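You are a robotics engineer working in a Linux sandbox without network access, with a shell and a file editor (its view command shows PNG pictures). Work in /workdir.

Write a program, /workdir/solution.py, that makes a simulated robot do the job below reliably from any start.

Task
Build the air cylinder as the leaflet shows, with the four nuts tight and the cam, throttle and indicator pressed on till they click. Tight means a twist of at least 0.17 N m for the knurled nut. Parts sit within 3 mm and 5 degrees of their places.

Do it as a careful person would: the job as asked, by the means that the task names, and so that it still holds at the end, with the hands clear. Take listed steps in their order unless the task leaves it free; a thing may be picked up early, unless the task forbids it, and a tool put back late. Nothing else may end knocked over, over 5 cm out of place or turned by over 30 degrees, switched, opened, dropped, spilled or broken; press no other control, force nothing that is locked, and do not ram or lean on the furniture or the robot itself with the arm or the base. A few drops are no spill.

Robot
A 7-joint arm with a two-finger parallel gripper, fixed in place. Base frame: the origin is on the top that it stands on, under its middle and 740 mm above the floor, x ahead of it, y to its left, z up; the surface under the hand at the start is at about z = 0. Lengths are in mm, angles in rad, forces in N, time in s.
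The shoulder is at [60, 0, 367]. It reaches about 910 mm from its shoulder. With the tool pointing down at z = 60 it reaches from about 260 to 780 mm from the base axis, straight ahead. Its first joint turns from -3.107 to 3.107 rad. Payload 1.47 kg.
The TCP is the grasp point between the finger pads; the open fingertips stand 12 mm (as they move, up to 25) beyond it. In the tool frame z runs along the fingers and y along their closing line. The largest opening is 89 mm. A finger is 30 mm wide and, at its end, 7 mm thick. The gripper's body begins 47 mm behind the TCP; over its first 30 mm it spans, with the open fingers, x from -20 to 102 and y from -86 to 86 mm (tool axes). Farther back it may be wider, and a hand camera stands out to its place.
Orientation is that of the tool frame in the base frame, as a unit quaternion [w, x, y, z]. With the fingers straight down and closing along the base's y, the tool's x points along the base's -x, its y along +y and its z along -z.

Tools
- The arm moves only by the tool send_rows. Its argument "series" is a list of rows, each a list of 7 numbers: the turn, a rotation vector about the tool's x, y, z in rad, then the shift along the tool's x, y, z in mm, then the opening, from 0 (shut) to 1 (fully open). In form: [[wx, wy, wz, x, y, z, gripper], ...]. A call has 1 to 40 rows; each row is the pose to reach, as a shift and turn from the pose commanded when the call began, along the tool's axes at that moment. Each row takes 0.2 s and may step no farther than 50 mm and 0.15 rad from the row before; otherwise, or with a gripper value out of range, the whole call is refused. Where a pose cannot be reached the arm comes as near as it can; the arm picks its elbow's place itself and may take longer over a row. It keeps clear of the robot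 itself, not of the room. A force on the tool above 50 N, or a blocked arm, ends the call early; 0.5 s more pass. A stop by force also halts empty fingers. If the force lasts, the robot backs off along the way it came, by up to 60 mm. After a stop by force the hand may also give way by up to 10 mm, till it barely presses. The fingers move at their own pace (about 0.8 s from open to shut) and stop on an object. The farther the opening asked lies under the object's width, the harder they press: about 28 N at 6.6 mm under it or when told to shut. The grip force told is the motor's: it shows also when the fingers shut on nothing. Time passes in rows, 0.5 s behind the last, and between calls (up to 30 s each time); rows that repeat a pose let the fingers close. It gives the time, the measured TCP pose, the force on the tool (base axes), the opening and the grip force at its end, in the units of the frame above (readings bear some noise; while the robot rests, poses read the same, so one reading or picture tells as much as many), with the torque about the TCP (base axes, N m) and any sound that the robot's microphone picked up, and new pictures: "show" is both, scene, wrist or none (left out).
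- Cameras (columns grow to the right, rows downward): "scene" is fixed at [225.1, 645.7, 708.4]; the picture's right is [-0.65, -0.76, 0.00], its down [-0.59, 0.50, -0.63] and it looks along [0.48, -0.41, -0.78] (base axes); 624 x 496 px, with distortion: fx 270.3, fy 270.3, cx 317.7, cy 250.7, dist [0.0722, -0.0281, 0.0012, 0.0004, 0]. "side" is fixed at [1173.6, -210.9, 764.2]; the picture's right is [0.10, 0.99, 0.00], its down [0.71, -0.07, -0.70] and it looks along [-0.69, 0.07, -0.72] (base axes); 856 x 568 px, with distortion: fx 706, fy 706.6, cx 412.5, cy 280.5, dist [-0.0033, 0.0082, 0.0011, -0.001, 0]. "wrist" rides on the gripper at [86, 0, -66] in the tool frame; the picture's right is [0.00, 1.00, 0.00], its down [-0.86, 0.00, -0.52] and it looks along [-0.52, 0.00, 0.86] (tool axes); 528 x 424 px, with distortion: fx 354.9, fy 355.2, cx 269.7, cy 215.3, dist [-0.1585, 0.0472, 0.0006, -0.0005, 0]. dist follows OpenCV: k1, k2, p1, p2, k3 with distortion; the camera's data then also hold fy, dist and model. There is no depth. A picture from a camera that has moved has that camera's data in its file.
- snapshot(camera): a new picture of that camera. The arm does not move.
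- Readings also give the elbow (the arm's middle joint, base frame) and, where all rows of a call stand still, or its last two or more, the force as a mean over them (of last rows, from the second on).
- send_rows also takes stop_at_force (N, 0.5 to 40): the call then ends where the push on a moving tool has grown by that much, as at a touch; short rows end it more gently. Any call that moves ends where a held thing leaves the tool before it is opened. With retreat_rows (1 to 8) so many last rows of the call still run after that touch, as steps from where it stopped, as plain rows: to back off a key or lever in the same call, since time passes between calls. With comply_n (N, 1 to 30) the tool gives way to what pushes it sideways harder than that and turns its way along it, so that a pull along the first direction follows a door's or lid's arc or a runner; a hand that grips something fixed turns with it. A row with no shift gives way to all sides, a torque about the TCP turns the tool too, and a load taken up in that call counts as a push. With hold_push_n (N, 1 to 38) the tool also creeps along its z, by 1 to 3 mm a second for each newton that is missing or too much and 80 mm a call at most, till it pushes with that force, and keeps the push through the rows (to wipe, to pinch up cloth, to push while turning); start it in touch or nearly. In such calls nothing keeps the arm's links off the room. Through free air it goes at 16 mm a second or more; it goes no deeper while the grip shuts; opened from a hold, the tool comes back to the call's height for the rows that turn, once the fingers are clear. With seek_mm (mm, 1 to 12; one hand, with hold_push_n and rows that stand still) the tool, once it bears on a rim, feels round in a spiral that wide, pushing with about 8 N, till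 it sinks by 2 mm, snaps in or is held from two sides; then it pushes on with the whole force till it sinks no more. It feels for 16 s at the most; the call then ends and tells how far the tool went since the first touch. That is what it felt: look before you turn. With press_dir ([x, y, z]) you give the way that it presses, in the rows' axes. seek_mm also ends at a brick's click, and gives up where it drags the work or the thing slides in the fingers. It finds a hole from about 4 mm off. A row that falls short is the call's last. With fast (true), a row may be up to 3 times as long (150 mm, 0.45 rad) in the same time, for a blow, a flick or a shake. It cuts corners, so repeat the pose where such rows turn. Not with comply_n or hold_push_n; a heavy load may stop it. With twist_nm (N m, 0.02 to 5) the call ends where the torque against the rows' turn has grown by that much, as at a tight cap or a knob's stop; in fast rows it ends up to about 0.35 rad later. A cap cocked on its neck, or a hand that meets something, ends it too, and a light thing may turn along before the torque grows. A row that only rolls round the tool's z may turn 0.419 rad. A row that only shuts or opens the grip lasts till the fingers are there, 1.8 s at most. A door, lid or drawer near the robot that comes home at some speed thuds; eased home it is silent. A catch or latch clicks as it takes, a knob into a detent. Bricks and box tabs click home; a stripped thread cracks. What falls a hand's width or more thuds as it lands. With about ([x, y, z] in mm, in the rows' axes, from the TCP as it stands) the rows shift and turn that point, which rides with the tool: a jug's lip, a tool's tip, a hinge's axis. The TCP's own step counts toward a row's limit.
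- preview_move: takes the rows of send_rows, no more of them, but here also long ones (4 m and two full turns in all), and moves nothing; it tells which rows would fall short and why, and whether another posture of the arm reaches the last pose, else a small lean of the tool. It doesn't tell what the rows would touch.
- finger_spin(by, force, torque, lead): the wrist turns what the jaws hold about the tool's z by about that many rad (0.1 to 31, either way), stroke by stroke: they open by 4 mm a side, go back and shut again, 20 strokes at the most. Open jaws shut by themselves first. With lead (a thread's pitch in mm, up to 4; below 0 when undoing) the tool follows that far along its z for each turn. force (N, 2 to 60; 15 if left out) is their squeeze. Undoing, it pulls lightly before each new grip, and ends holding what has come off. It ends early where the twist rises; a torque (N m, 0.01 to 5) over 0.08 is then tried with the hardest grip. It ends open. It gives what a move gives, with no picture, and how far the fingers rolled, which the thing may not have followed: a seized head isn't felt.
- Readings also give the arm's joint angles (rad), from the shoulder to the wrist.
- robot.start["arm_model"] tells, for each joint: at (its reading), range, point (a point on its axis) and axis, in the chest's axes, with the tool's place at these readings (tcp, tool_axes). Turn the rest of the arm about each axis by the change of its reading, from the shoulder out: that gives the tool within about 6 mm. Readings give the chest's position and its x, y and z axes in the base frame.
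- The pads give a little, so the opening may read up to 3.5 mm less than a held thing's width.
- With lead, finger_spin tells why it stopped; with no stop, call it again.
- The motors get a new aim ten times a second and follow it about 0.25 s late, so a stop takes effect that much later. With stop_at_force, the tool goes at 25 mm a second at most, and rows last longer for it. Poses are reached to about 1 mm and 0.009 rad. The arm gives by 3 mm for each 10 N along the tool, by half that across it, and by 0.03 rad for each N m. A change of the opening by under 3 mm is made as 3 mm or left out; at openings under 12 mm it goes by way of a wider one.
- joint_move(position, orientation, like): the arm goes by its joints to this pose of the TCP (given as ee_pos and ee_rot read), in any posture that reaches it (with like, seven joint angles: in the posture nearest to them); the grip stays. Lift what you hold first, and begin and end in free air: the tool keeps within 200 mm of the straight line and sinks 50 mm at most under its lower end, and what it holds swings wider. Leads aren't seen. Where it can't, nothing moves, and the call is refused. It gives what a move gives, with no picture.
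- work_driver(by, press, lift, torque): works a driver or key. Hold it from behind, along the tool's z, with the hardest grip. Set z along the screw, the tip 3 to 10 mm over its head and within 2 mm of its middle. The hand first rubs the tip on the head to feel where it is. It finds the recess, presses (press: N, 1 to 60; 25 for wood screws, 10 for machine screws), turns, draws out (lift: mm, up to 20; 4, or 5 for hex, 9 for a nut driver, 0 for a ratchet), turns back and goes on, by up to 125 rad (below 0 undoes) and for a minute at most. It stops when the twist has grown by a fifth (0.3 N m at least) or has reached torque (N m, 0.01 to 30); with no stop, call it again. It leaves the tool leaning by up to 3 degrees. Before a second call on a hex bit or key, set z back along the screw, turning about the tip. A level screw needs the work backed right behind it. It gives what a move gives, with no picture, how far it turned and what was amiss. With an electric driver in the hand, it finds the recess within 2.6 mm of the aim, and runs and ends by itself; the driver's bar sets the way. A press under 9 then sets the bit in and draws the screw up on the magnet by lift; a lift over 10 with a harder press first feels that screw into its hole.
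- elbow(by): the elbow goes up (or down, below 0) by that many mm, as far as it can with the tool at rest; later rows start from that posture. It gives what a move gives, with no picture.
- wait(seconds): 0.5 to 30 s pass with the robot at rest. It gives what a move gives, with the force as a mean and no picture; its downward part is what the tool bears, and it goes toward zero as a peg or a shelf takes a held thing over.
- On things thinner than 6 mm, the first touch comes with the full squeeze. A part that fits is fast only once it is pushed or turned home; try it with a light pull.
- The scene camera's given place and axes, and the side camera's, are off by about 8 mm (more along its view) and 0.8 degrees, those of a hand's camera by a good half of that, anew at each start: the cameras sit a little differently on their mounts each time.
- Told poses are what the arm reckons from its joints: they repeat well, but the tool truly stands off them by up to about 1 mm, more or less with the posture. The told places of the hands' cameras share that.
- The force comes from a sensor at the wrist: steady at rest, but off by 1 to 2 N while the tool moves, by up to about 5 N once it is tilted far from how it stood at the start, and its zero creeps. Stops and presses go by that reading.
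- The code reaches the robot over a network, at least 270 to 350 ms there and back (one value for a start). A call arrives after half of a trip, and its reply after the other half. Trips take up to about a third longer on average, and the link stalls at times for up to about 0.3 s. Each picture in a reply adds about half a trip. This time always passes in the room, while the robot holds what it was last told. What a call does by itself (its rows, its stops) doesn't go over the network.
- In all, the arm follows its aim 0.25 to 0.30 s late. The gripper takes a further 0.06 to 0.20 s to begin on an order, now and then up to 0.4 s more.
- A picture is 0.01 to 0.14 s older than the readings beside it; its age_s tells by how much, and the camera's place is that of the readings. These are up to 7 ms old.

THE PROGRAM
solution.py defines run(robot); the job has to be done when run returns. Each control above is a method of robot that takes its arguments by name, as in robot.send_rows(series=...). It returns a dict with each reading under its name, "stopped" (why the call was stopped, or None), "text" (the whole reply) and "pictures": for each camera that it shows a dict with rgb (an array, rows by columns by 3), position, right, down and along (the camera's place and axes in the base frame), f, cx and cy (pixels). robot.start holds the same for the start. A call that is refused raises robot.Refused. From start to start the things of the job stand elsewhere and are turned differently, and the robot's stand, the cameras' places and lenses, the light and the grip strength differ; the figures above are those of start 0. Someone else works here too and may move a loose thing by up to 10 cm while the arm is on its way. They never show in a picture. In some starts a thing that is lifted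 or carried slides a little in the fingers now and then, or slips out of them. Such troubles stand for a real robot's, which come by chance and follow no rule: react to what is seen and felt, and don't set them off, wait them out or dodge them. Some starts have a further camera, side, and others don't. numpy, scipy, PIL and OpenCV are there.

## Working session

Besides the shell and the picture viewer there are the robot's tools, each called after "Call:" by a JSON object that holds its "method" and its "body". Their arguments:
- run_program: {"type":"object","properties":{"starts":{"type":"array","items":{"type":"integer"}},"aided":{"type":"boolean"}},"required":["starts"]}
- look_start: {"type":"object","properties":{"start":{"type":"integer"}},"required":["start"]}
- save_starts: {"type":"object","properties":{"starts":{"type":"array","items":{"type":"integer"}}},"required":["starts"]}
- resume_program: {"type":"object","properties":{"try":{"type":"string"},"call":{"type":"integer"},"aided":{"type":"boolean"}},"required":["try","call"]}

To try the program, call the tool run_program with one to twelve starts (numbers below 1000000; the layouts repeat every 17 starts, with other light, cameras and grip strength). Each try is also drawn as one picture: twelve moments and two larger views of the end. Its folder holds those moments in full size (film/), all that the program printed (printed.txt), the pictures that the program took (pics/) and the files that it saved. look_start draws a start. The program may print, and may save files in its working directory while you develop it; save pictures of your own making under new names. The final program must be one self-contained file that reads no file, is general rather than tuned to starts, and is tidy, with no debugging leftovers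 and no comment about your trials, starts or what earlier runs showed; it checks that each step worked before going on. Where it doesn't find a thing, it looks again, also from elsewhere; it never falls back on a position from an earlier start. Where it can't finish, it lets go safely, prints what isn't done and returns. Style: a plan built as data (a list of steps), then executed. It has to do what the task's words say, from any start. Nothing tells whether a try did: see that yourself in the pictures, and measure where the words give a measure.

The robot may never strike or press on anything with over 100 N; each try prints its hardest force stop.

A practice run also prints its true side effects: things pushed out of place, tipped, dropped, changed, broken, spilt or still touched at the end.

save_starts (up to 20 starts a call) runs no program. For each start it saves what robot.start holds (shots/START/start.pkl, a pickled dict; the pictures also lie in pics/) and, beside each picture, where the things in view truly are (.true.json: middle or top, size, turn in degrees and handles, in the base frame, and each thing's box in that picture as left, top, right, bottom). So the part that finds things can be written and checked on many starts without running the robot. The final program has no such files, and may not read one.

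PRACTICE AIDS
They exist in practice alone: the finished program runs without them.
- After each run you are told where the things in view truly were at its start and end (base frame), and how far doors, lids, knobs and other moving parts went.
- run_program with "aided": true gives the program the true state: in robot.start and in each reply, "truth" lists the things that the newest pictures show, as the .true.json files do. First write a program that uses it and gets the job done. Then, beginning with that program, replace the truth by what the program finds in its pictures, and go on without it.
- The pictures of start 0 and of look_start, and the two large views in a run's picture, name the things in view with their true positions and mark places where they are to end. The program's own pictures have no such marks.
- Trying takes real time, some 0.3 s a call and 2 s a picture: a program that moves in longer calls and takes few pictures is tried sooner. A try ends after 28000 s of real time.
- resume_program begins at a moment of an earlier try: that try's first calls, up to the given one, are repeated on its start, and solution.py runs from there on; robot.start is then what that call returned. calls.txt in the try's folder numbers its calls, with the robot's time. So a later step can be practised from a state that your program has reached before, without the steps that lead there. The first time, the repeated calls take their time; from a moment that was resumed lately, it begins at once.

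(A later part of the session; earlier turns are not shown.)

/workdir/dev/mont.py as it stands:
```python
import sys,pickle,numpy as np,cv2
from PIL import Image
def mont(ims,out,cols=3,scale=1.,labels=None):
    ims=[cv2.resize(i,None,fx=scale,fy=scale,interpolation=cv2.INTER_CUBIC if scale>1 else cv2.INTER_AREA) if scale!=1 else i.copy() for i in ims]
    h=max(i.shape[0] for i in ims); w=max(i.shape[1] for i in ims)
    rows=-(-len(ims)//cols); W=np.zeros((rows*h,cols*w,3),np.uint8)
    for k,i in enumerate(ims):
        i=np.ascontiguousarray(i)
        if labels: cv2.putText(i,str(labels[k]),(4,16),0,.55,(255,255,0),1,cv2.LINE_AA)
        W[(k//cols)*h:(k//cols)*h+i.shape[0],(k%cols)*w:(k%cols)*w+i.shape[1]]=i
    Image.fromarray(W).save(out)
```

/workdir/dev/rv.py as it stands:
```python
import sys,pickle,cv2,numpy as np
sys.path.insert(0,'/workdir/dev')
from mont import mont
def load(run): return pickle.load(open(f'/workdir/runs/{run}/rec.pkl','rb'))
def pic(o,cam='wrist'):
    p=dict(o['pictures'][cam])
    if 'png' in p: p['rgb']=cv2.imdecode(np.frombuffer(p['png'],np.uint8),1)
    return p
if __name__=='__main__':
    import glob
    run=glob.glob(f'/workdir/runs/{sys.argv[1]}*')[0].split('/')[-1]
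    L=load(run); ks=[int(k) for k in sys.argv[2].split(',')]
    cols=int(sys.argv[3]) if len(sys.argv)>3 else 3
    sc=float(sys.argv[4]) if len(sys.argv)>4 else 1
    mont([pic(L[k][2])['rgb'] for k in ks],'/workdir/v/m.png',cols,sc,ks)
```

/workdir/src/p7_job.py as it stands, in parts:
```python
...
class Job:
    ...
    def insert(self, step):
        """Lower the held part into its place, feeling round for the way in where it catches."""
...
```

Call:
{"method": "run_program", "body": {"starts": [3,0], "aided": true}}

```text
start 3: the program ran to its end; ended at 1498 s after 993 calls; force stops 0; side effects: none; picture: runs/016_start3/film.png
truly, at the start (base frame, mm): cylinder base middle [321.0, -223.0, 63.0], turned 158.0 degrees; cylinder barrel middle [486.0, -72.0, 35.0], turned 53.0 degrees; piston middle [553.0, -436.0, 64.0], turned -69.0 degrees; stop sleeve middle [602.0, -398.0, 10.0], turned 4.0 degrees; return spring middle [456.0, -273.0, 22.0], turned 143.0 degrees; front cap middle [674.0, -328.0, 18.0], turned 17.0 degrees; guide bush middle [508.0, -251.0, 12.0], turned -154.0 degrees; knurled nut middle [626.0, -198.0, 9.0], turned 26.0 degrees; knurled nut middle [298.0, -72.0, 9.0], turned -40.0 degrees; knurled nut middle [532.0, -123.0, 9.0], turned -6.0 degrees; knurled nut middle [431.0, -12.0, 9.0], turned 65.0 degrees; trip cam middle [148.0, -138.0, 12.0], turned -153.0 degrees; air throttle middle [241.0, 29.0, 9.0], turned 129.0 degrees; pressure indicator middle [381.0, -87.0, 8.0], turned 43.0 degrees; leaflet middle [144.0, -395.0, 133.0], turned 134.0 degrees; fitting holder middle [187.0, -95.0, 9.0], turned 135.0 degrees
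truly, at the end (base frame, mm): cylinder base middle [314.0, -224.0, 63.0], turned 164.0 degrees; cylinder barrel middle [309.0, -238.0, 65.0], turned 47.0 degrees; piston middle [310.0, -239.0, 99.0], turned -43.0 degrees; stop sleeve middle [310.0, -239.0, 61.0], turned 30.0 degrees; return spring middle [310.0, -239.0, 73.0], turned 152.0 degrees; front cap middle [310.0, -239.0, 116.0], turned 74.0 degrees; guide bush middle [508.0, -251.0, 12.0], turned -154.0 degrees; knurled nut middle [626.0, -198.0, 9.0], turned 26.0 degrees; knurled nut middle [329.0, -273.0, 121.0], turned 109.0 degrees; knurled nut middle [335.0, -209.0, 39.0], turned -29.0 degrees; knurled nut middle [431.0, -12.0, 9.0], turned 65.0 degrees; trip cam middle [148.0, -138.0, 12.0], turned -153.0 degrees; air throttle middle [241.0, 29.0, 9.0], turned 129.0 degrees; pressure indicator middle [381.0, -87.0, 8.0], turned 43.0 degrees; leaflet middle [144.0, -395.0, 133.0], turned 134.0 degrees; fitting holder middle [187.0, -95.0, 9.0], turned 135.0 degrees
=1426] probe [-0. -2.] [ 28.4  -30.09 123.  ] [-0.11 -0.26  0.6 ]
[939 t=1413 rt=1430] probe [ 1.  -1.7] [ 28.93 -29.1  123.  ] [-0.09 -0.04  1.  ]
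[942 t=1416 rt=1433] probe [ 1.7 -1. ] [ 29.9  -29.37 123.2 ] [ 0.3 -0.2  0.8]
[945 t=1420 rt=1436] probe [3. 0.] [ 30.61 -27.78 123.2 ] [-0.22  0.02  1.2 ]
[948 t=1424 rt=1440] probe [2.8 1. ] [ 31.12 -27.46 123.3 ] [ 0.17 -0.15  0.7 ]
[951 t=1428 rt=1444] probe [2.3 1.9] [ 29.48 -26.07 123.9 ] [-0.82 -0.65 -0.6 ]
[954 t=1432 rt=1447] probe [1.5 2.6] [ 29.62 -25.96 123.1 ] [-1.88 -0.42 -0.7 ]
[957 t=1436 rt=1451] probe [0.5 3. ] [ 28.26 -24.62 122.7 ] [-0.58 -0.44  0.8 ]
[960 t=1440 rt=1454] probe [-0.5  3. ] [ 27.   -24.72 122.5 ] [0.06 0.13 0.6 ]
[963 t=1444 rt=1457] probe [-1.5  2.6] [ 26.51 -25.52 122.5 ] [-0.11 -0.26  0.6 ]
[966 t=1447 rt=1461] probe [-2.3  1.9] [ 25.74 -25.96 122.6 ] [-0.22  0.02  0.4 ]
[969 t=1451 rt=1465] probe [-2.8  1. ] [ 24.27 -27.32 122.2 ] [-0.41 -0.06  0.3 ]
[972 t=1455 rt=1468] probe [-3.  0.] [ 25.81 -27.73 122.2 ] [ 0.04 -0.09  0.9 ]
[975 t=1459 rt=1472] probe [-2.8 -1. ] [ 24.51 -28.82 122.1 ] [-0.54 -1.08  0.9 ]
[978 t=1463 rt=1475] probe [-2.3 -1.9] [ 25.42 -29.66 122.3 ] [ 0.35 -0.07  0.9 ]
[981 t=1467 rt=1479] probe [-1.5 -2.6] [ 26.94 -31.23 120.4 ] [0.06 0.13 0.4 ]
[982 t=1470 rt=1483] stroke 2.9 [ 0.9 -1.   2.3] 0.03 21.1 False
[985 t=1479 rt=1492] stroke 8.1 [-0.5 -1.7  2.5] 0.04 0.0 False
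[985 t=1479 rt=1492] TROUBLE the nut slipped out
Traceback (most recent call last):
  File "solution.py", line 1201, in perform
    if self.mount(step):
       ~~~~~~~~~~^^^^^^
  File "solution.py", line 1175, in mount
    self.screw(step)
    ~~~~~~~~~~^^^^^^
  File "solution.py", line 1129, in screw
    self.check()
    ~~~~~~~~~~^^
  File "solution.py", line 900, in check
    raise Lost(f"the {self.part.name} slipped out")
<run_path>.Lost: the nut slipped out

During handling of the above exception, another exception occurred:

Traceback (most recent call last):
  File "solution.py", line 1331, in run
    JOB.perform(step); note('DONE',step.name,[(tname(t),t['centre'],t['tilt'],t['foot_top_z']) for t in lasttruth(JOB) if tname(t) in(step.name,'base') and t['centre'][2]>30])
    ~~~~~~~~~~~^^^^^^
  File "solution.py", line 1205, in perform
    self.recover(trouble)
    ~~~~~~~~~~~~^^^^^^^^^
  File "solution.py", line 1192, in recover
    self.search(part)
    ~~~~~~~~~~~^^^^^^
  File "solution.py", line 1322, in search
    raise Trouble('not found')
<run_path>.Trouble: not found

start 0: the program ran to its end; ended at 304 s after 158 calls; force stops 0; side effects: none; picture: runs/016_start0/film.png
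truly, at the start (base frame, mm): cylinder base middle [489.0, -360.0, 63.0], turned 133.0 degrees; cylinder barrel middle [678.0, -519.0, 35.0], turned -114.0 degrees; piston middle [350.0, -295.0, 64.0], turned -42.0 degrees; stop sleeve middle [628.0, -200.0, 10.0], turned -99.0 degrees; return spring middle [615.0, -293.0, 22.0], turned -82.0 degrees; front cap middle [726.0, -375.0, 18.0], turned 68.0 degrees; guide bush middle [568.0, -479.0, 12.0], turned -132.0 degrees; knurled nut middle [453.0, -139.0, 9.0], turned -21.0 degrees; knurled nut middle [231.0, 64.0, 9.0], turned -161.0 degrees; knurled nut middle [347.0, 47.0, 9.0], turned -86.0 degrees; knurled nut middle [363.0, -8.0, 9.0], turned 138.0 degrees; trip cam middle [291.0, -176.0, 12.0], turned 5.0 degrees; air throttle middle [434.0, -5.0, 9.0], turned -28.0 degrees; pressure indicator middle [384.0, -103.0, 8.0], turned -105.0 degrees; fitting holder middle [258.0, -95.0, 9.0], turned 135.0 degrees; leaflet middle [246.0, -436.0, 133.0], turned 145.0 degrees
truly, at the end (base frame, mm): cylinder base middle [489.0, -360.0, 63.0], turned 133.0 degrees; cylinder barrel middle [477.0, -370.0, 65.0], turned -14.0 degrees; piston middle [478.0, -370.0, 99.0], turned -44.0 degrees; stop sleeve middle [477.0, -370.0, 61.0], turned -118.0 degrees; return spring middle [479.0, -371.0, 73.0], turned -91.0 degrees; front cap middle [476.0, -372.0, 139.0], turned -47.0 degrees; guide bush middle [568.0, -479.0, 12.0], turned -132.0 degrees; knurled nut middle [453.0, -139.0, 9.0], turned -21.0 degrees; knurled nut middle [231.0, 64.0, 9.0], turned -161.0 degrees; knurled nut middle [347.0, 47.0, 9.0], turned -86.0 degrees; knurled nut middle [363.0, -8.0, 9.0], turned 138.0 degrees; trip cam middle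 [291.0, -176.0, 12.0], turned 5.0 degrees; air throttle middle [434.0, -5.0, 9.0], turned -28.0 degrees; pressure indicator middle [384.0, -103.0, 8.0], turned -105.0 degrees; leaflet middle [246.0, -436.0, 133.0], turned 145.0 degrees
66,  0.01]), match=0.5261593039976348, count=109) [0.53, 0.51, 0.4]
[115 t=219 rt=166] base Fit(x=array([-0.06,  0.01,  0.  ]), match=0.6602710241558908, count=435)
[118 t=232 rt=176] probe [0. 0.] [-0.59 -0.04 76.1 ] [ 0.07 -0.07  0.2 ]
[121 t=235 rt=179] in None
[121 t=235 rt=179] DONE spring [('base', [489.0, -360.0, 63.0], 0, [0.0, 126.0]), ('spring', [479.0, -371.0, 73.0], 0, [51.0, 94.0])]
[122 t=236 rt=179] move cap [765.58  -0.51  22.77   0.13   0.26] [681.27  -0.54  22.77   0.     0.26] False
[124 t=239 rt=181] seen Fit(x=array([0.35, 1.55, 0.  ]), match=0.9154937865724602, count=251)
[128 t=247 rt=185] low [-0.01 -0.24 -0.  ] 0.7521286338184013
[128 t=247 rt=185] H [-7.38  0.   21.63] [-7.12 -0.   21.66]
[132 t=252 rt=189] held Fit(x=array([-0.05, -0.31, -0.09, -0.01]), match=0.7363995219385902, count=215) [0.74, 0.72, 0.1]
[138 t=265 rt=198] move cap [680.22  -0.54  24.93  -0.     0.  ] [557.88  -0.72 119.93  -0.1    0.  ] True
[140 t=269 rt=201] seen Fit(x=array([-0.09,  0.57,  0.  ]), match=0.9194539993528336, count=252)
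[144 t=277 rt=206] low [-0.   -0.16 -0.  ] 0.7423303665653351
[144 t=277 rt=206] H [ 0.3  0.  25.1] [ 0.    0.   24.93]
[148 t=282 rt=210] held Fit(x=array([-0.1 , -0.28, -0.29, -0.01]), match=0.6934697690217392, count=230) [0.69, 0.13, 0.09]
[150 t=288 rt=216] TROUBLE the cap slipped out
Traceback (most recent call last):
  File "solution.py", line 1201, in perform
    if self.mount(step):
       ~~~~~~~~~~^^^^^^
  File "solution.py", line 1172, in mount
    self.insert(step)
    ~~~~~~~~~~~^^^^^^
  File "solution.py", line 1073, in insert
    self.feel(at(step.entry + 9))
    ~~~~~~~~~^^^^^^^^^^^^^^^^^^^^
  File "solution.py", line 915, in feel
    self.check()
    ~~~~~~~~~~^^
  File "solution.py", line 900, in check
    raise Lost(f"the {self.part.name} slipped out")
<run_path>.Lost: the cap slipped out

During handling of the above exception, another exception occurred:

Traceback (most recent call last):
  File "solution.py", line 1331, in run
    JOB.perform(step); note('DONE',step.name,[(tname(t),t['centre'],t['tilt'],t['foot_top_z']) for t in lasttruth(JOB) if tname(t) in(step.name,'base') and t['centre'][2]>30])
    ~~~~~~~~~~~^^^^^^
  File "solution.py", line 1205, in perform
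    self.recover(trouble)
    ~~~~~~~~~~~~^^^^^^^^^
  File "solution.py", line 1192, in recover
    self.search(part)
    ~~~~~~~~~~~^^^^^^
  File "solution.py", line 1322, in search
    raise Trouble('not found')
<run_path>.Trouble: not found
```

```bash
cd /workdir && cut -c1-220 runs/016_start3/printed.txt | head -150
```

```text
[28 t=51 rt=36] calib [-3.29  2.96 -2.28 -0.01  0.    0.   -0.36  2.16 -0.01] 0.8128416553164729 Fit(x=array([-3.37,  3.46, -2.33, -0.  ,  0.  ,  0.  , -0.23,  2.12, -0.01]), match=0.7296789800120871, count=4602)
[28 t=51 rt=36] move barrel [432.04  -0.17  71.25   0.     0.  ] [347.71  -0.75 101.25   0.37   0.  ] True
[30 t=58 rt=39] seen Fit(x=array([-0.7 ,  0.18, -0.  ]), match=0.6004426375679348, count=161)
[34 t=65 rt=44] low [ 0.07  0.13 -0.  ] 0.5283500718774262
[34 t=65 rt=44] H [-0.15  0.   71.4 ] [ 0.    0.   71.25]
[38 t=70 rt=49] held Fit(x=array([-0.09, -0.13,  0.6 , -0.  ]), match=0.5838164252203863, count=148) [0.58, 0.36, 0.23]
[41 t=80 rt=58] held Fit(x=array([ 0.03, -0.14,  0.03, -0.  ]), match=0.5284110867247289, count=147) [0.53, 0.35, 0.32]
[41 t=80 rt=58] base Fit(x=array([ 0.18, -0.2 , -0.  ]), match=0.7850730992570708, count=316)
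[43 t=84 rt=60] probe [0. 0.] [-0.58 -0.12 30.2 ] [0.  0.  0.9]
[46 t=87 rt=63] in None
[46 t=87 rt=63] DONE barrel [('base', [321.0, -223.0, 63.0], 0, [0.0, 126.0]), ('barrel', [315.0, -237.0, 65.0], 0, [30.0, 100.0])]
[46 t=87 rt=63] move piston [658.14  -0.72 117.05   0.     0.  ] [347.47  -0.75 152.05   0.37   0.  ] True
[48 t=91 rt=65] seen Fit(x=array([-0.54,  0.68, -0.  ]), match=0.7193194919162327, count=180)
[52 t=98 rt=69] low [-0.   -0.14 -0.  ] 0.6569335089789496
[52 t=98 rt=69] H [ -0.04   0.   117.3 ] [  0.     0.   117.05]
[56 t=103 rt=73] held Fit(x=array([-0.08, -0.15,  0.28, -0.  ]), match=0.7262235021894905, count=157) [0.73, 0.7, 0.41]
[59 t=111 rt=80] held Fit(x=array([-0.06, -0.  ,  0.35, -0.  ]), match=0.7376085512197701, count=157) [0.74, 0.75, 0.43]
[59 t=111 rt=80] base Fit(x=array([-0.03,  0.16, -0.  ]), match=0.6592817877844181, count=434)
[61 t=121 rt=86] probe [0. 0.] [-0.26 -0.6  35.2 ] [-0.37 -0.69  1.4 ]
[64 t=124 rt=88] in None
[64 t=124 rt=88] DONE piston [('base', [321.0, -223.0, 63.0], 0, [0.0, 126.0]), ('piston', [315.0, -237.0, 99.0], 0, [35.0, 163.0])]
[64 t=124 rt=88] move sleeve [672.43  -0.63  32.19   0.     0.  ] [347.55  -0.75 129.19   0.37   0.  ] True
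[66 t=128 rt=91] seen Fit(x=array([-0.62,  1.06, -0.  ]), match=0.9493670886075949, count=79)
[70 t=136 rt=96] low [ 0.13 -0.08 -0.  ] 0.7409212619443483
[70 t=136 rt=96] H [ 0.54  0.   32.2 ] [ 0.    0.   32.19]
[74 t=140 rt=100] held Fit(x=array([-0.02, -0.27, -0.58, -0.02]), match=0.6952048247715212, count=53) [0.7, 0.13, 0.05]
[77 t=148 rt=108] held Fit(x=array([-0.09, -0.09, -1.97, -0.03]), match=0.7195040864764519, count=53) [0.72, 0.21, 0.18]
[77 t=148 rt=108] base Fit(x=array([-0.05,  0.09,  0.  ]), match=0.6970385037935697, count=416)
[79 t=158 rt=120] probe [0. 0.] [-0.16  0.31 94.97] [-0.19 -0.61  0.  ]
[82 t=161 rt=123] in None
[82 t=161 rt=123] DONE sleeve [('base', [321.0, -223.0, 63.0], 0, [0.0, 126.0]), ('sleeve', [315.0, -237.0, 61.0], 0, [51.0, 71.0])]
[82 t=161 rt=123] move spring [480.98  -0.6   49.46   0.     0.  ] [347.63  -0.75 128.46   0.37   0.  ] True
[84 t=164 rt=125] seen Fit(x=array([-0.61,  0.57,  0.  ]), match=0.5765772017221602, count=126)
[88 t=171 rt=130] low [-0.16  0.35 -0.  ] 0.0057363313014113055
[90 t=174 rt=131] move spring [480.16  -0.6   49.46   0.     0.  ] [347.63  -0.75 128.46   0.37   0.  ] True
[92 t=175 rt=133] MOVED {'name': 'return spring', 'centre': [479.0, -321.0, 22.0], 'size': [36.0, 36.0, 43.0], 'yaw': 136.0, 'tilt': 0, 'foot_top_z': [0.0, 43.0]}
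[92 t=175 rt=133] seen Fit(x=array([0.19, 0.04, 0.  ]), match=0.42391417103428997, count=124)
[92 t=175 rt=133] move spring [527.95  -0.65  49.46   0.     0.  ] [347.63  -0.75 128.46   0.37   0.  ] True
[94 t=177 rt=134] seen Fit(x=array([ 0.45,  0.26, -0.  ]), match=0.45425230359274243, count=126)
[98 t=184 rt=139] low [-0.08  0.12  0.  ] 0.44804049295092385
[98 t=184 rt=139] H [-0.37 -0.   50.6 ] [ 0.    0.   50.46]
[102 t=189 rt=142] held Fit(x=array([-0.04, -0.27, -0.74, -0.04]), match=0.5307981102867464, count=113) [0.53, 0.35, 0.42]
[105 t=195 rt=148] held Fit(x=array([ 0.07,  0.2 , -0.16, -0.03]), match=0.5497428200461648, count=110) [0.55, 0.44, 0.48]
[105 t=195 rt=148] base Fit(x=array([ 0.41, -0.02, -0.  ]), match=0.6706923383721558, count=434)
[108 t=208 rt=159] probe [0. 0.] [-0.52 -0.06 76.22] [0.15 0.17 0.1 ]
[111 t=210 rt=161] in None
[111 t=210 rt=161] DONE spring [('base', [321.0, -223.0, 63.0], 0, [0.0, 126.0]), ('spring', [315.0, -237.0, 73.0], 0, [51.0, 94.0])]
[111 t=210 rt=162] move cap [696.12  -0.49  24.93  -0.78   0.  ] [347.24  -0.75 119.93   0.37   0.  ] True
[113 t=214 rt=164] seen Fit(x=array([-0.2 ,  0.16, -0.01]), match=0.9412715851314484, count=252)
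[117 t=222 rt=168] low [-0.26 -0.19 -0.  ] 0.697585198187059
[117 t=222 rt=168] H [-0.08  0.   25.3 ] [ 0.    0.   24.93]
[121 t=227 rt=173] held Fit(x=array([-0.36, -0.38, -0.08, -0.  ]), match=0.6359328232802354, count=231) [0.64, 0.15, 0.11]
[124 t=235 rt=181] held Fit(x=array([-0.25, -0.05, -0.18, -0.  ]), match=0.5335222714907163, count=231) [0.53, 0.14, 0.09]
[124 t=235 rt=181] base Fit(x=array([-0.31, -0.08,  0.  ]), match=0.7392140676283977, count=338)
[126 t=246 rt=189] probe [0. 0.] [-0.14 -0.23 95.6 ] [-0.58 -0.45 -0.2 ]
[129 t=249 rt=191] in None
[129 t=249 rt=191] DONE cap [('base', [321.0, -223.0, 63.0], 0, [0.0, 126.0]), ('cap', [315.0, -237.0, 113.0], 0, [95.0, 130.0])]
[129 t=249 rt=192] move nut [248.65  -0.29  32.16   0.     0.  ] [384.05  -0.79 152.16   0.41   0.  ] True
[131 t=252 rt=194] seen Fit(x=array([-0.26,  0.63, -0.  ]), match=0.886703177674176, count=73)
[135 t=260 rt=199] low [-0.36  0.4  -0.  ] 0.780120901865502
[135 t=260 rt=199] H [-0.16  0.   32.4 ] [ 0.    0.   32.16]
[139 t=264 rt=204] held Fit(x=array([-0.05, -0.33,  0.04,  0.  ]), match=0.6936835522921581, count=53) [0.69, 0.04, 0.13]
[142 t=272 rt=210] held Fit(x=array([-0.05, -0.04,  0.06, -0.  ]), match=0.6409967530448482, count=53) [0.64, 0.07, 0.16]
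[142 t=272 rt=211] base Fit(x=array([-0.21, -0.2 ,  0.  ]), match=0.7667174380049746, count=234)
[144 t=276 rt=214] probe [0. 0.] [-27.99  27.98 119.9 ] [0.15 0.17 0.4 ]
[145 t=279 rt=218] stroke 3.0 [ 5.  -0.3 -3.4] 0.01 21.6 False
[148 t=288 rt=227] stroke 8.2 [ 1.9 -0.5  0.1] 0.01 21.6 False
[151 t=298 rt=238] stroke 13.4 [ 1.9 -3.3 -0.3] 0.01 21.1 False
[154 t=307 rt=247] stroke 18.6 [ 2.7 -2.5  0. ] 0.01 21.1 False
[157 t=316 rt=258] stroke 23.8 [ 2.6 -2.2  0.3] -0.02 21.1 False
[160 t=325 rt=269] stroke 29.0 [-1.2 -2.8 -0.1] 0.02 21.6 False
[163 t=334 rt=284] stroke 34.2 [ 1.5 -1.8 -0.2] -0.02 21.6 False
[166 t=344 rt=294] stroke 39.4 [-0.7 -2.3 -0.4] 0.03 21.6 False
[181 t=366 rt=320] loose [0.02 0.01 0.02 0.01 0.01 0.02]
[182 t=369 rt=326] stroke 44.3 [-2.4 -2.7  0. ] 0.12 21.6 False
[191 t=384 rt=347] loose [ 0.01 -0.02  0.02  0.    0.01  0.02]
[192 t=386 rt=351] stroke 45.3 [1.  0.3 0. ] -0.05 21.1 True
[219 t=422 rt=394] twist [0.04 0.05 0.06 0.07 0.11 0.09 0.11 0.09 0.09 0.09 0.08 0.07 0.06 0.05 0.09 0.13 0.16 0.19] 0.06499999999999999
[229 t=435 rt=409] twist [0.04 0.05 0.06 0.07 0.11 0.09 0.11 0.09 0.09 0.09 0.08 0.07 0.06 0.05 0.09 0.13 0.16 0.19 0.14 0.14 0.16 0.19] 0.06833333333333333
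[229 t=435 rt=409] loose [0.04 0.05 0.06 0.07 0.11 0.09 0.11 0.09 0.09 0.09 0.08 0.07 0.06 0.05 0.09 0.13 0.16 0.19 0.14 0.14 0.16 0.19]
[230 t=437 rt=410] stroke 45.8 [1.5 2.  0.2] -0.08 22.1 True
[242 t=454 rt=429] twist [0.11 0.17 0.18] 0.08166666666666667
[249 t=463 rt=441] twist [0.11 0.17 0.18 0.24] 0.08833333333333333
[256 t=472 rt=455] twist [0.11 0.17 0.18 0.24 0.22] 0.09499999999999999
[263 t=482 rt=469] twist [0.11 0.17 0.18 0.24 0.22 0.22] 0.10833333333333331
[270 t=491 rt=484] twist [0.11 0.17 0.18 0.24 0.22 0.22 0.25] 0.10666666666666666
[277 t=500 rt=495] twist [0.11 0.17 0.18 0.24 0.22 0.22 0.25 0.26] 0.09833333333333331
[284 t=509 rt=505] twist [0.11 0.17 0.18 0.24 0.22 0.22 0.25 0.26 0.19] 0.10833333333333331
[291 t=518 rt=516] twist [0.11 0.17 0.18 0.24 0.22 0.22 0.25 0.26 0.19 0.21] 0.10666666666666665
[301 t=531 rt=531] twist [0.11 0.17 0.18 0.24 0.22 0.22 0.25 0.26 0.19 0.21 0.05 0.07 0.15 0.19] 0.06166666666666666
[314 t=548 rt=554] twist [0.11 0.17 0.18 0.24 0.22 0.22 0.25 0.26 0.19 0.21 0.05 0.07 0.15 0.19 0.12 0.11 0.09 0.06 0.13 0.17 0.26] 0.04833333333333334
[321 t=557 rt=567] twist [0.11 0.17 0.18 0.24 0.22 0.22 0.25 0.26 0.19 0.21 0.05 0.07 0.15 0.19 0.12 0.11 0.09 0.06 0.13 0.17 0.26 0.2 ] 0.04166666666666667
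[321 t=557 rt=567] loose [0.11 0.17 0.18 0.24 0.22 0.22 0.25 0.26 0.19 0.21 0.05 0.07 0.15 0.19 0.12 0.11 0.09 0.06 0.13 0.17 0.26 0.2 ]
[322 t=559 rt=569] stroke 45.9 [0.4 1.2 0.5] -0.05 21.6 True
[338 t=580 rt=596] twist [0.13 0.12 0.1  0.06 0.06 0.14 0.2 ] 0.09166666666666666
[350 t=596 rt=617] twist [0.13 0.12 0.1  0.06 0.06 0.14 0.2  0.03 0.03 0.03 0.05 0.15 0.23] 0.20166666666666666
[353 t=599 rt=621] in None
[353 t=599 rt=621] DONE nut [('base', [312.0, -225.0, 63.0], 0, [0.0, 126.0]), ('nut', [329.0, -274.0, 121.0], 0, [112.0, 129.0])]
[353 t=599 rt=621] move nut [487.76  -0.25  32.16   0.     0.  ] [311.82  -0.7  152.16   0.32   0.  ] True
[355 t=603 rt=623] seen Fit(x=array([-0.58,  0.16, -0.  ]), match=0.875, count=72)
[359 t=611 rt=626] low [ 0.61  0.25 -0.  ] 0.6883502006530762
[359 t=611 rt=626] H [ 0.37 -0.   32.4 ] [ 0.    0.   32.16]
[363 t=616 rt=629] held Fit(x=array([-0.03, -0.32, -0.33,  0.01]), match=0.5176302352041569, count=53) [0.52, 0.11, 0.22]
[366 t=623 rt=634] held Fit(x=array([-0.02,  0.07, -0.39,  0.01]), match=0.5159438511110702, count=53) [0.52, 0.13, 0.29]
[366 t=623 rt=634] base Fit(x=array([ 1.14, -0.5 , -0.  ]), match=0.18941411623527046, count=301)
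[368 t=627 rt=637] probe [0. 0.] [ 28.42 -28.52 123.2 ] [-0.32 -0.02  0.3 ]
[371 t=631 rt=640] probe [1. 0.] [ 29.41 -27.77 123.1 ] [ 0.11 -0.28 -0.1 ]
[374 t=635 rt=642] probe [0.5 0.9] [ 27.81 -27.01 122.9 ] [0.37 0.15 0.8 ]
[377 t=639 rt=646] probe [-0.5  0.9] [ 27.38 -27.53 122.6 ] [0.19 0.07 0.2 ]
[380 t=643 rt=649] probe [-1.  0.] [ 27.   -27.48 122.61] [ 0.07 -0.19  0.6 ]
[383 t=646 rt=652] probe [-0.5 -0.9] [ 26.93 -28.97 122.6 ] [-0.19 -0.07  0.4 ]
[386 t=650 rt=655] probe [ 0.5 -0.9] [ 28.79 -28.82 122.81] [ 0.15 -0.37  0.6 ]
[389 t=654 rt=658] probe [2. 0.] [ 29.91 -28.22 123.  ] [0.52 0.31 0.6 ]
[392 t=658 rt=662] probe [1.7 1. ] [ 29.28 -27.14 122.6 ] [0.  0.  0.8]
[395 t=662 rt=665] probe [1.  1.7] [ 28.7  -26.39 123.8 ] [-1.04 -1.17 -0.1 ]
[398 t=666 rt=669] probe [0. 2.] [ 28.28 -25.74 122.7 ] [-0.22  0.02  0.7 ]
[401 t=670 rt=672] probe [-1.   1.7] [ 26.56 -26.57 122.3 ] [ 0.2  -0.24  0.5 ]
[404 t=674 rt=676] probe [-1.7  1. ] [ 26.01 -27.08 122.4 ] [ 0.07 -0.19  0.4 ]
[407 t=677 rt=679] probe [-2.  0.] [ 25.89 -28.13 122.2 ] [-0.02 -0.22  0.8 ]
[410 t=681 rt=683] probe [-1.7 -1. ] [ 26.52 -28.71 122.41] [-0.07 -0.35  0.6 ]
[413 t=685 rt=686] probe [-1.  -1.7] [ 26.99 -29.77 122.5 ] [-0.02 -0.22  0.5 ]
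[416 t=689 rt=689] probe [-0. -2.] [ 27.87 -30.07 122.5 ] [0.19 0.07 0.8 ]
[419 t=693 rt=693] probe [ 1.  -1.7] [ 28.68 -29.46 122.6 ] [-0.37 -0.15  0.7 ]
[422 t=697 rt=696] probe [ 1.7 -1. ] [ 30.   -29.22 122.8 ] [-0.45  0.04  0.6 ]
[425 t=700 rt=700] probe [3. 0.] [ 30.97 -27.9  122.9 ] [0.32 0.02 0.3 ]
[428 t=704 rt=703] probe [2.8 1. ] [ 30.76 -27.62 123.7 ] [ 0.15 -0.91 -0.3 ]
[431 t=708 rt=706] probe [2.3 1.9] [ 29.56 -26.49 124.6 ] [-0.   -0.54  0.5 ]
[434 t=712 rt=710] probe [1.5 2.6] [ 29.93 -25.21 125.11] [-0.26 -0.43  0.6 ]
[437 t=716 rt=713] probe [0.5 3. ] [ 28.41 -24.55 124.6 ] [-1.17 -0.57  0.3 ]
[440 t=720 rt=717] probe [-0.5  3. ] [ 27.06 -25.49 122.4 ] [-0.06  0.41  0.5 ]
[443 t=724 rt=720] probe [-1.5  2.6] [ 25.55 -24.98 122.21] [0.02 0.22 0.  ]
[446 t=728 rt=724] probe [-2.3  1.9] [ 25.54 -25.99 122.2 ] [ 0.11 -0.28  0.5 ]
[449 t=732 rt=727] probe [-2.8  1. ] [ 25.46 -27.13 122.2 ] [-0.22  0.02  0.3 ]
[452 t=736 rt=731] probe [-3.  0.] [ 24.24 -28.23 122.11] [0.33 0.24 0.6 ]
[455 t=740 rt=735] probe [-2.8 -1. ] [ 25.66 -28.99 122.4 ] [-0.15 -0.17  0.2 ]
[458 t=744 rt=738] probe [-2.3 -1.9] [ 25.33 -29.52 122.2 ] [-0.24 -0.2   0.1 ]
[461 t=747 rt=742] probe [-1.5 -2.6] [ 26.45 -31.29 122.31] [-0.24  0.33  0.7 ]
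[464 t=751 rt=745] probe [-0.5 -3. ] [ 27.43 -30.73 122.4 ] [-0.59 -0.13  1.  ]
[467 t=755 rt=748] probe [ 0.5 -3. ] [ 28.42 -30.79 122.5 ] [-0.11 -0.26  0.8 ]
[470 t=759 rt=752] probe [ 1.5 -2.6] [ 29.31 -30.47 122.61] [-0.24 -0.2   0.9 ]
[473 t=763 rt=755] probe [ 2.3 -1.9] [ 31.05 -30.32 122.9 ] [-0.09 -0.04  0.6 ]
[476 t=767 rt=759] probe [ 2.8 -1. ] [ 30.16 -29.08 122.61] [-0.06 -0.13  0.4 ]
[478 t=770 rt=761] TROUBLE the nut does not go in
[483 t=782 rt=769] move nut [487.47  -0.25  32.16   0.     0.  ] [311.82  -0.7  152.16   0.32   0.  ] True
[485 t=784 rt=770] seen Fit(x=array([-2.94,  1.07, -0.  ]), match=0.8468424479166666, count=72)
[489 t=792 rt=773] low [ 0.32 -0.07 -0.  ] 0.7328851778213292
[489 t=792 rt=773] H [-0.54  0.   32.3 ] [ 0.    0.   32.16]
[493 t=796 rt=777] held Fit(x=array([-0.02, -0.35, -0.2 ,  0.02]), match=0.5748141728914701, count=52) [0.57, 0.1, 0.22]
[496 t=804 rt=783] held Fit(x=array([-0.02,  0.05, -0.04,  0.01]), match=0.5335139083862305, count=50) [0.53, 0.12, 0.25]
[496 t=804 rt=783] base Fit(x=array([ 1.17, -0.35, -0.01]), match=0.17487822352228938, count=296)
```

```bash
cd /workdir && cut -c1-220 runs/016_start0/printed.txt | head -60
```

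```text
[28 t=54 rt=37] calib [  3.16  -1.02 -11.25   0.    -0.    -0.    -0.97   1.27  -0.02] 1.0395975903475891 Fit(x=array([  3.81,  -2.89, -10.55,  -0.  ,  -0.  ,   0.  ,  -0.69,   1.54,  -0.02]), match=0.7072600519469895, c
[29 t=58 rt=39] move barrel [801.4   -0.7   49.75   0.     0.52] [524.37  -0.42  49.75   0.     0.52] False
[31 t=64 rt=43] seen Fit(x=array([ 0.67,  0.44, -0.  ]), match=0.6172904229933216, count=155)
[35 t=71 rt=47] low [-0.54 -0.09  0.  ] 0.679572229800017
[35 t=71 rt=47] H [-20.35   0.    45.27] [-20.    0.   45.9]
[39 t=77 rt=53] held Fit(x=array([ 0.29, -0.29,  0.66, -0.  ]), match=0.7464058037960168, count=132) [0.75, 0.74, 0.38]
[45 t=91 rt=62] move barrel [529.93  -0.42  71.25   0.     0.  ] [558.17  -0.72 101.25  -0.1    0.  ] True
[47 t=95 rt=65] seen Fit(x=array([ 0.85,  1.16, -0.  ]), match=0.4744023923520689, count=162)
[51 t=102 rt=69] low [-0.23  0.05  0.  ] 0.4811472009729456
[51 t=102 rt=69] H [-0.36  0.   71.5 ] [ 0.    0.   71.25]
[55 t=107 rt=74] held Fit(x=array([-0.11, -0.25,  0.16,  0.01]), match=0.367087370960425, count=141) [0.37, 0.25, 0.14]
[58 t=117 rt=82] held Fit(x=array([-0.06, -0.09,  2.26,  0.  ]), match=0.5627924422143211, count=142) [0.56, 0.56, 0.33]
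[58 t=117 rt=82] base Fit(x=array([-0.06, -0.16,  0.  ]), match=0.8029757598570757, count=299)
[60 t=121 rt=84] probe [0. 0.] [ 0.11  0.16 29.94] [0.28 0.01 0.6 ]
[63 t=124 rt=87] in None
[63 t=124 rt=87] DONE barrel [('base', [489.0, -360.0, 63.0], 0, [0.0, 126.0]), ('barrel', [478.0, -371.0, 65.0], 0, [30.0, 100.0])]
[64 t=126 rt=88] move piston [413.67  -0.79 117.05   0.     0.  ] [558.24  -0.72 152.05  -0.1    0.  ] True
[66 t=128 rt=90] seen Fit(x=array([ 0.54,  0.67, -0.  ]), match=0.7703879340577521, count=181)
[70 t=135 rt=94] low [-0.17 -0.22 -0.  ] 0.7172603712556112
[70 t=135 rt=94] H [  0.03   0.   117.3 ] [  0.     0.   117.05]
[74 t=140 rt=99] held Fit(x=array([-0.03, -0.54,  0.15, -0.  ]), match=0.7168082461994925, count=157) [0.72, 0.73, 0.36]
[77 t=146 rt=105] held Fit(x=array([-0.05,  0.16,  0.2 , -0.  ]), match=0.7474954420520413, count=155) [0.75, 0.71, 0.42]
[77 t=146 rt=105] base Fit(x=array([ 0.41,  0.08, -0.  ]), match=0.6702532591643157, count=432)
[79 t=157 rt=115] probe [0. 0.] [-0.47  0.19 35.1 ] [0.2  0.22 0.7 ]
[82 t=160 rt=118] in None
[82 t=160 rt=118] DONE piston [('base', [489.0, -360.0, 63.0], 0, [0.0, 126.0]), ('piston', [478.0, -370.0, 99.0], 0, [35.0, 163.0])]
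[83 t=161 rt=118] move sleeve [602.18  -0.34  32.19   0.     0.  ] [557.82  -0.72 129.19  -0.1    0.  ] True
[85 t=164 rt=121] seen Fit(x=array([ 0.21,  0.89, -0.  ]), match=0.9113924050632911, count=79)
[89 t=172 rt=127] low [-0.15  0.23 -0.  ] 0.8153581257107891
[89 t=172 rt=127] H [-0.64  0.   32.3 ] [ 0.    0.   32.19]
[93 t=177 rt=131] held Fit(x=array([-0.06, -0.28,  0.37, -0.02]), match=0.7074018205915179, count=56) [0.71, 0.17, 0.12]
[96 t=184 rt=138] held Fit(x=array([-0.08,  0.  ,  0.34, -0.02]), match=0.8109339305332729, count=56) [0.81, 0.2, 0.19]
[96 t=184 rt=138] base Fit(x=array([-0.01,  0.14, -0.  ]), match=0.7069505964006696, count=420)
[98 t=194 rt=145] probe [0. 0.] [-0.54  0.31 94.7 ] [-0.07 -0.07  0.2 ]
[101 t=197 rt=148] in None
[101 t=197 rt=148] DONE sleeve [('base', [489.0, -360.0, 63.0], 0, [0.0, 126.0]), ('sleeve', [477.0, -370.0, 61.0], 0, [51.0, 71.0])]
[102 t=199 rt=149] move spring [627.59  -0.49  49.46   0.     0.  ] [557.82  -0.72 128.46  -0.1    0.  ] True
[104 t=201 rt=151] seen Fit(x=array([-0.63,  0.58, -0.  ]), match=0.5731112162272135, count=126)
[108 t=208 rt=157] low [-0.26  0.61 -0.  ] 0.6325022379557291
[108 t=208 rt=157] H [-1.06  0.   50.8 ] [ 0.    0.   50.46]
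[112 t=213 rt=160] held Fit(x=array([-0.  , -0.29,  0.58,  0.01]), match=0.5561473949535473, count=111) [0.56, 0.55, 0.41]
[115 t=219 rt=166] held Fit(x=array([-0.01,  0.17,  0.66,  0.01]), match=0.5261593039976348, count=109) [0.53, 0.51, 0.4]
[115 t=219 rt=166] base Fit(x=array([-0.06,  0.01,  0.  ]), match=0.6602710241558908, count=435)
[118 t=232 rt=176] probe [0. 0.] [-0.59 -0.04 76.1 ] [ 0.07 -0.07  0.2 ]
[121 t=235 rt=179] in None
[121 t=235 rt=179] DONE spring [('base', [489.0, -360.0, 63.0], 0, [0.0, 126.0]), ('spring', [479.0, -371.0, 73.0], 0, [51.0, 94.0])]
[122 t=236 rt=179] move cap [765.58  -0.51  22.77   0.13   0.26] [681.27  -0.54  22.77   0.     0.26] False
[124 t=239 rt=181] seen Fit(x=array([0.35, 1.55, 0.  ]), match=0.9154937865724602, count=251)
[128 t=247 rt=185] low [-0.01 -0.24 -0.  ] 0.7521286338184013
[128 t=247 rt=185] H [-7.38  0.   21.63] [-7.12 -0.   21.66]
[132 t=252 rt=189] held Fit(x=array([-0.05, -0.31, -0.09, -0.01]), match=0.7363995219385902, count=215) [0.74, 0.72, 0.1]
[138 t=265 rt=198] move cap [680.22  -0.54  24.93  -0.     0.  ] [557.88  -0.72 119.93  -0.1    0.  ] True
[140 t=269 rt=201] seen Fit(x=array([-0.09,  0.57,  0.  ]), match=0.9194539993528336, count=252)
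[144 t=277 rt=206] low [-0.   -0.16 -0.  ] 0.7423303665653351
[144 t=277 rt=206] H [ 0.3  0.  25.1] [ 0.    0.   24.93]
[148 t=282 rt=210] held Fit(x=array([-0.1 , -0.28, -0.29, -0.01]), match=0.6934697690217392, count=230) [0.69, 0.13, 0.09]
[150 t=288 rt=216] TROUBLE the cap slipped out
Traceback (most recent call last):
  File "solution.py", line 1201, in perform
    if self.mount(step):
```

```bash
cd /workdir && python - <<'E'
import sys; sys.path.insert(0,'dev')
from rv import *
np.set_printoptions(precision=2,suppress=True,linewidth=200)
L=load('016_start3')
for k in range(141,356):
    n,kw,o=L[k]
    tr=[(t['name'].split()[-1],t['centre'],t['yaw'],t['tilt'],t['foot_top_z']) for t in o.get('truth',[]) if t['name'].split()[-1] in('cap','base') or (t['name'].endswith('nut') and t['centre'][2]>30)]
    if n=='wait' and k%3: continue
    print(k,n,{a:b for a,b in kw.items() if a!='series'},np.round(kw['series'][-1],2)[[2,6]] if 'series' in kw else '',o['ee_pos'],o['force'],o['moment'],o['finger_gap'],o['stopped'] and o['stopped'][:30],o.get('heard') or '',tr if n=='snapshot' else '')
E
```

```text
141 send_rows {'stop_at_force': 5} [-0.  0.] [330.3, -272.7, 167.3] [0.7, 0.8, 0.1] [-0.12, 0.08, -0.01] 21.6 None  Traceback (most recent call last):
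  File "<stdin>", line 9, in <module>
KeyError: 'ee_pos'
```

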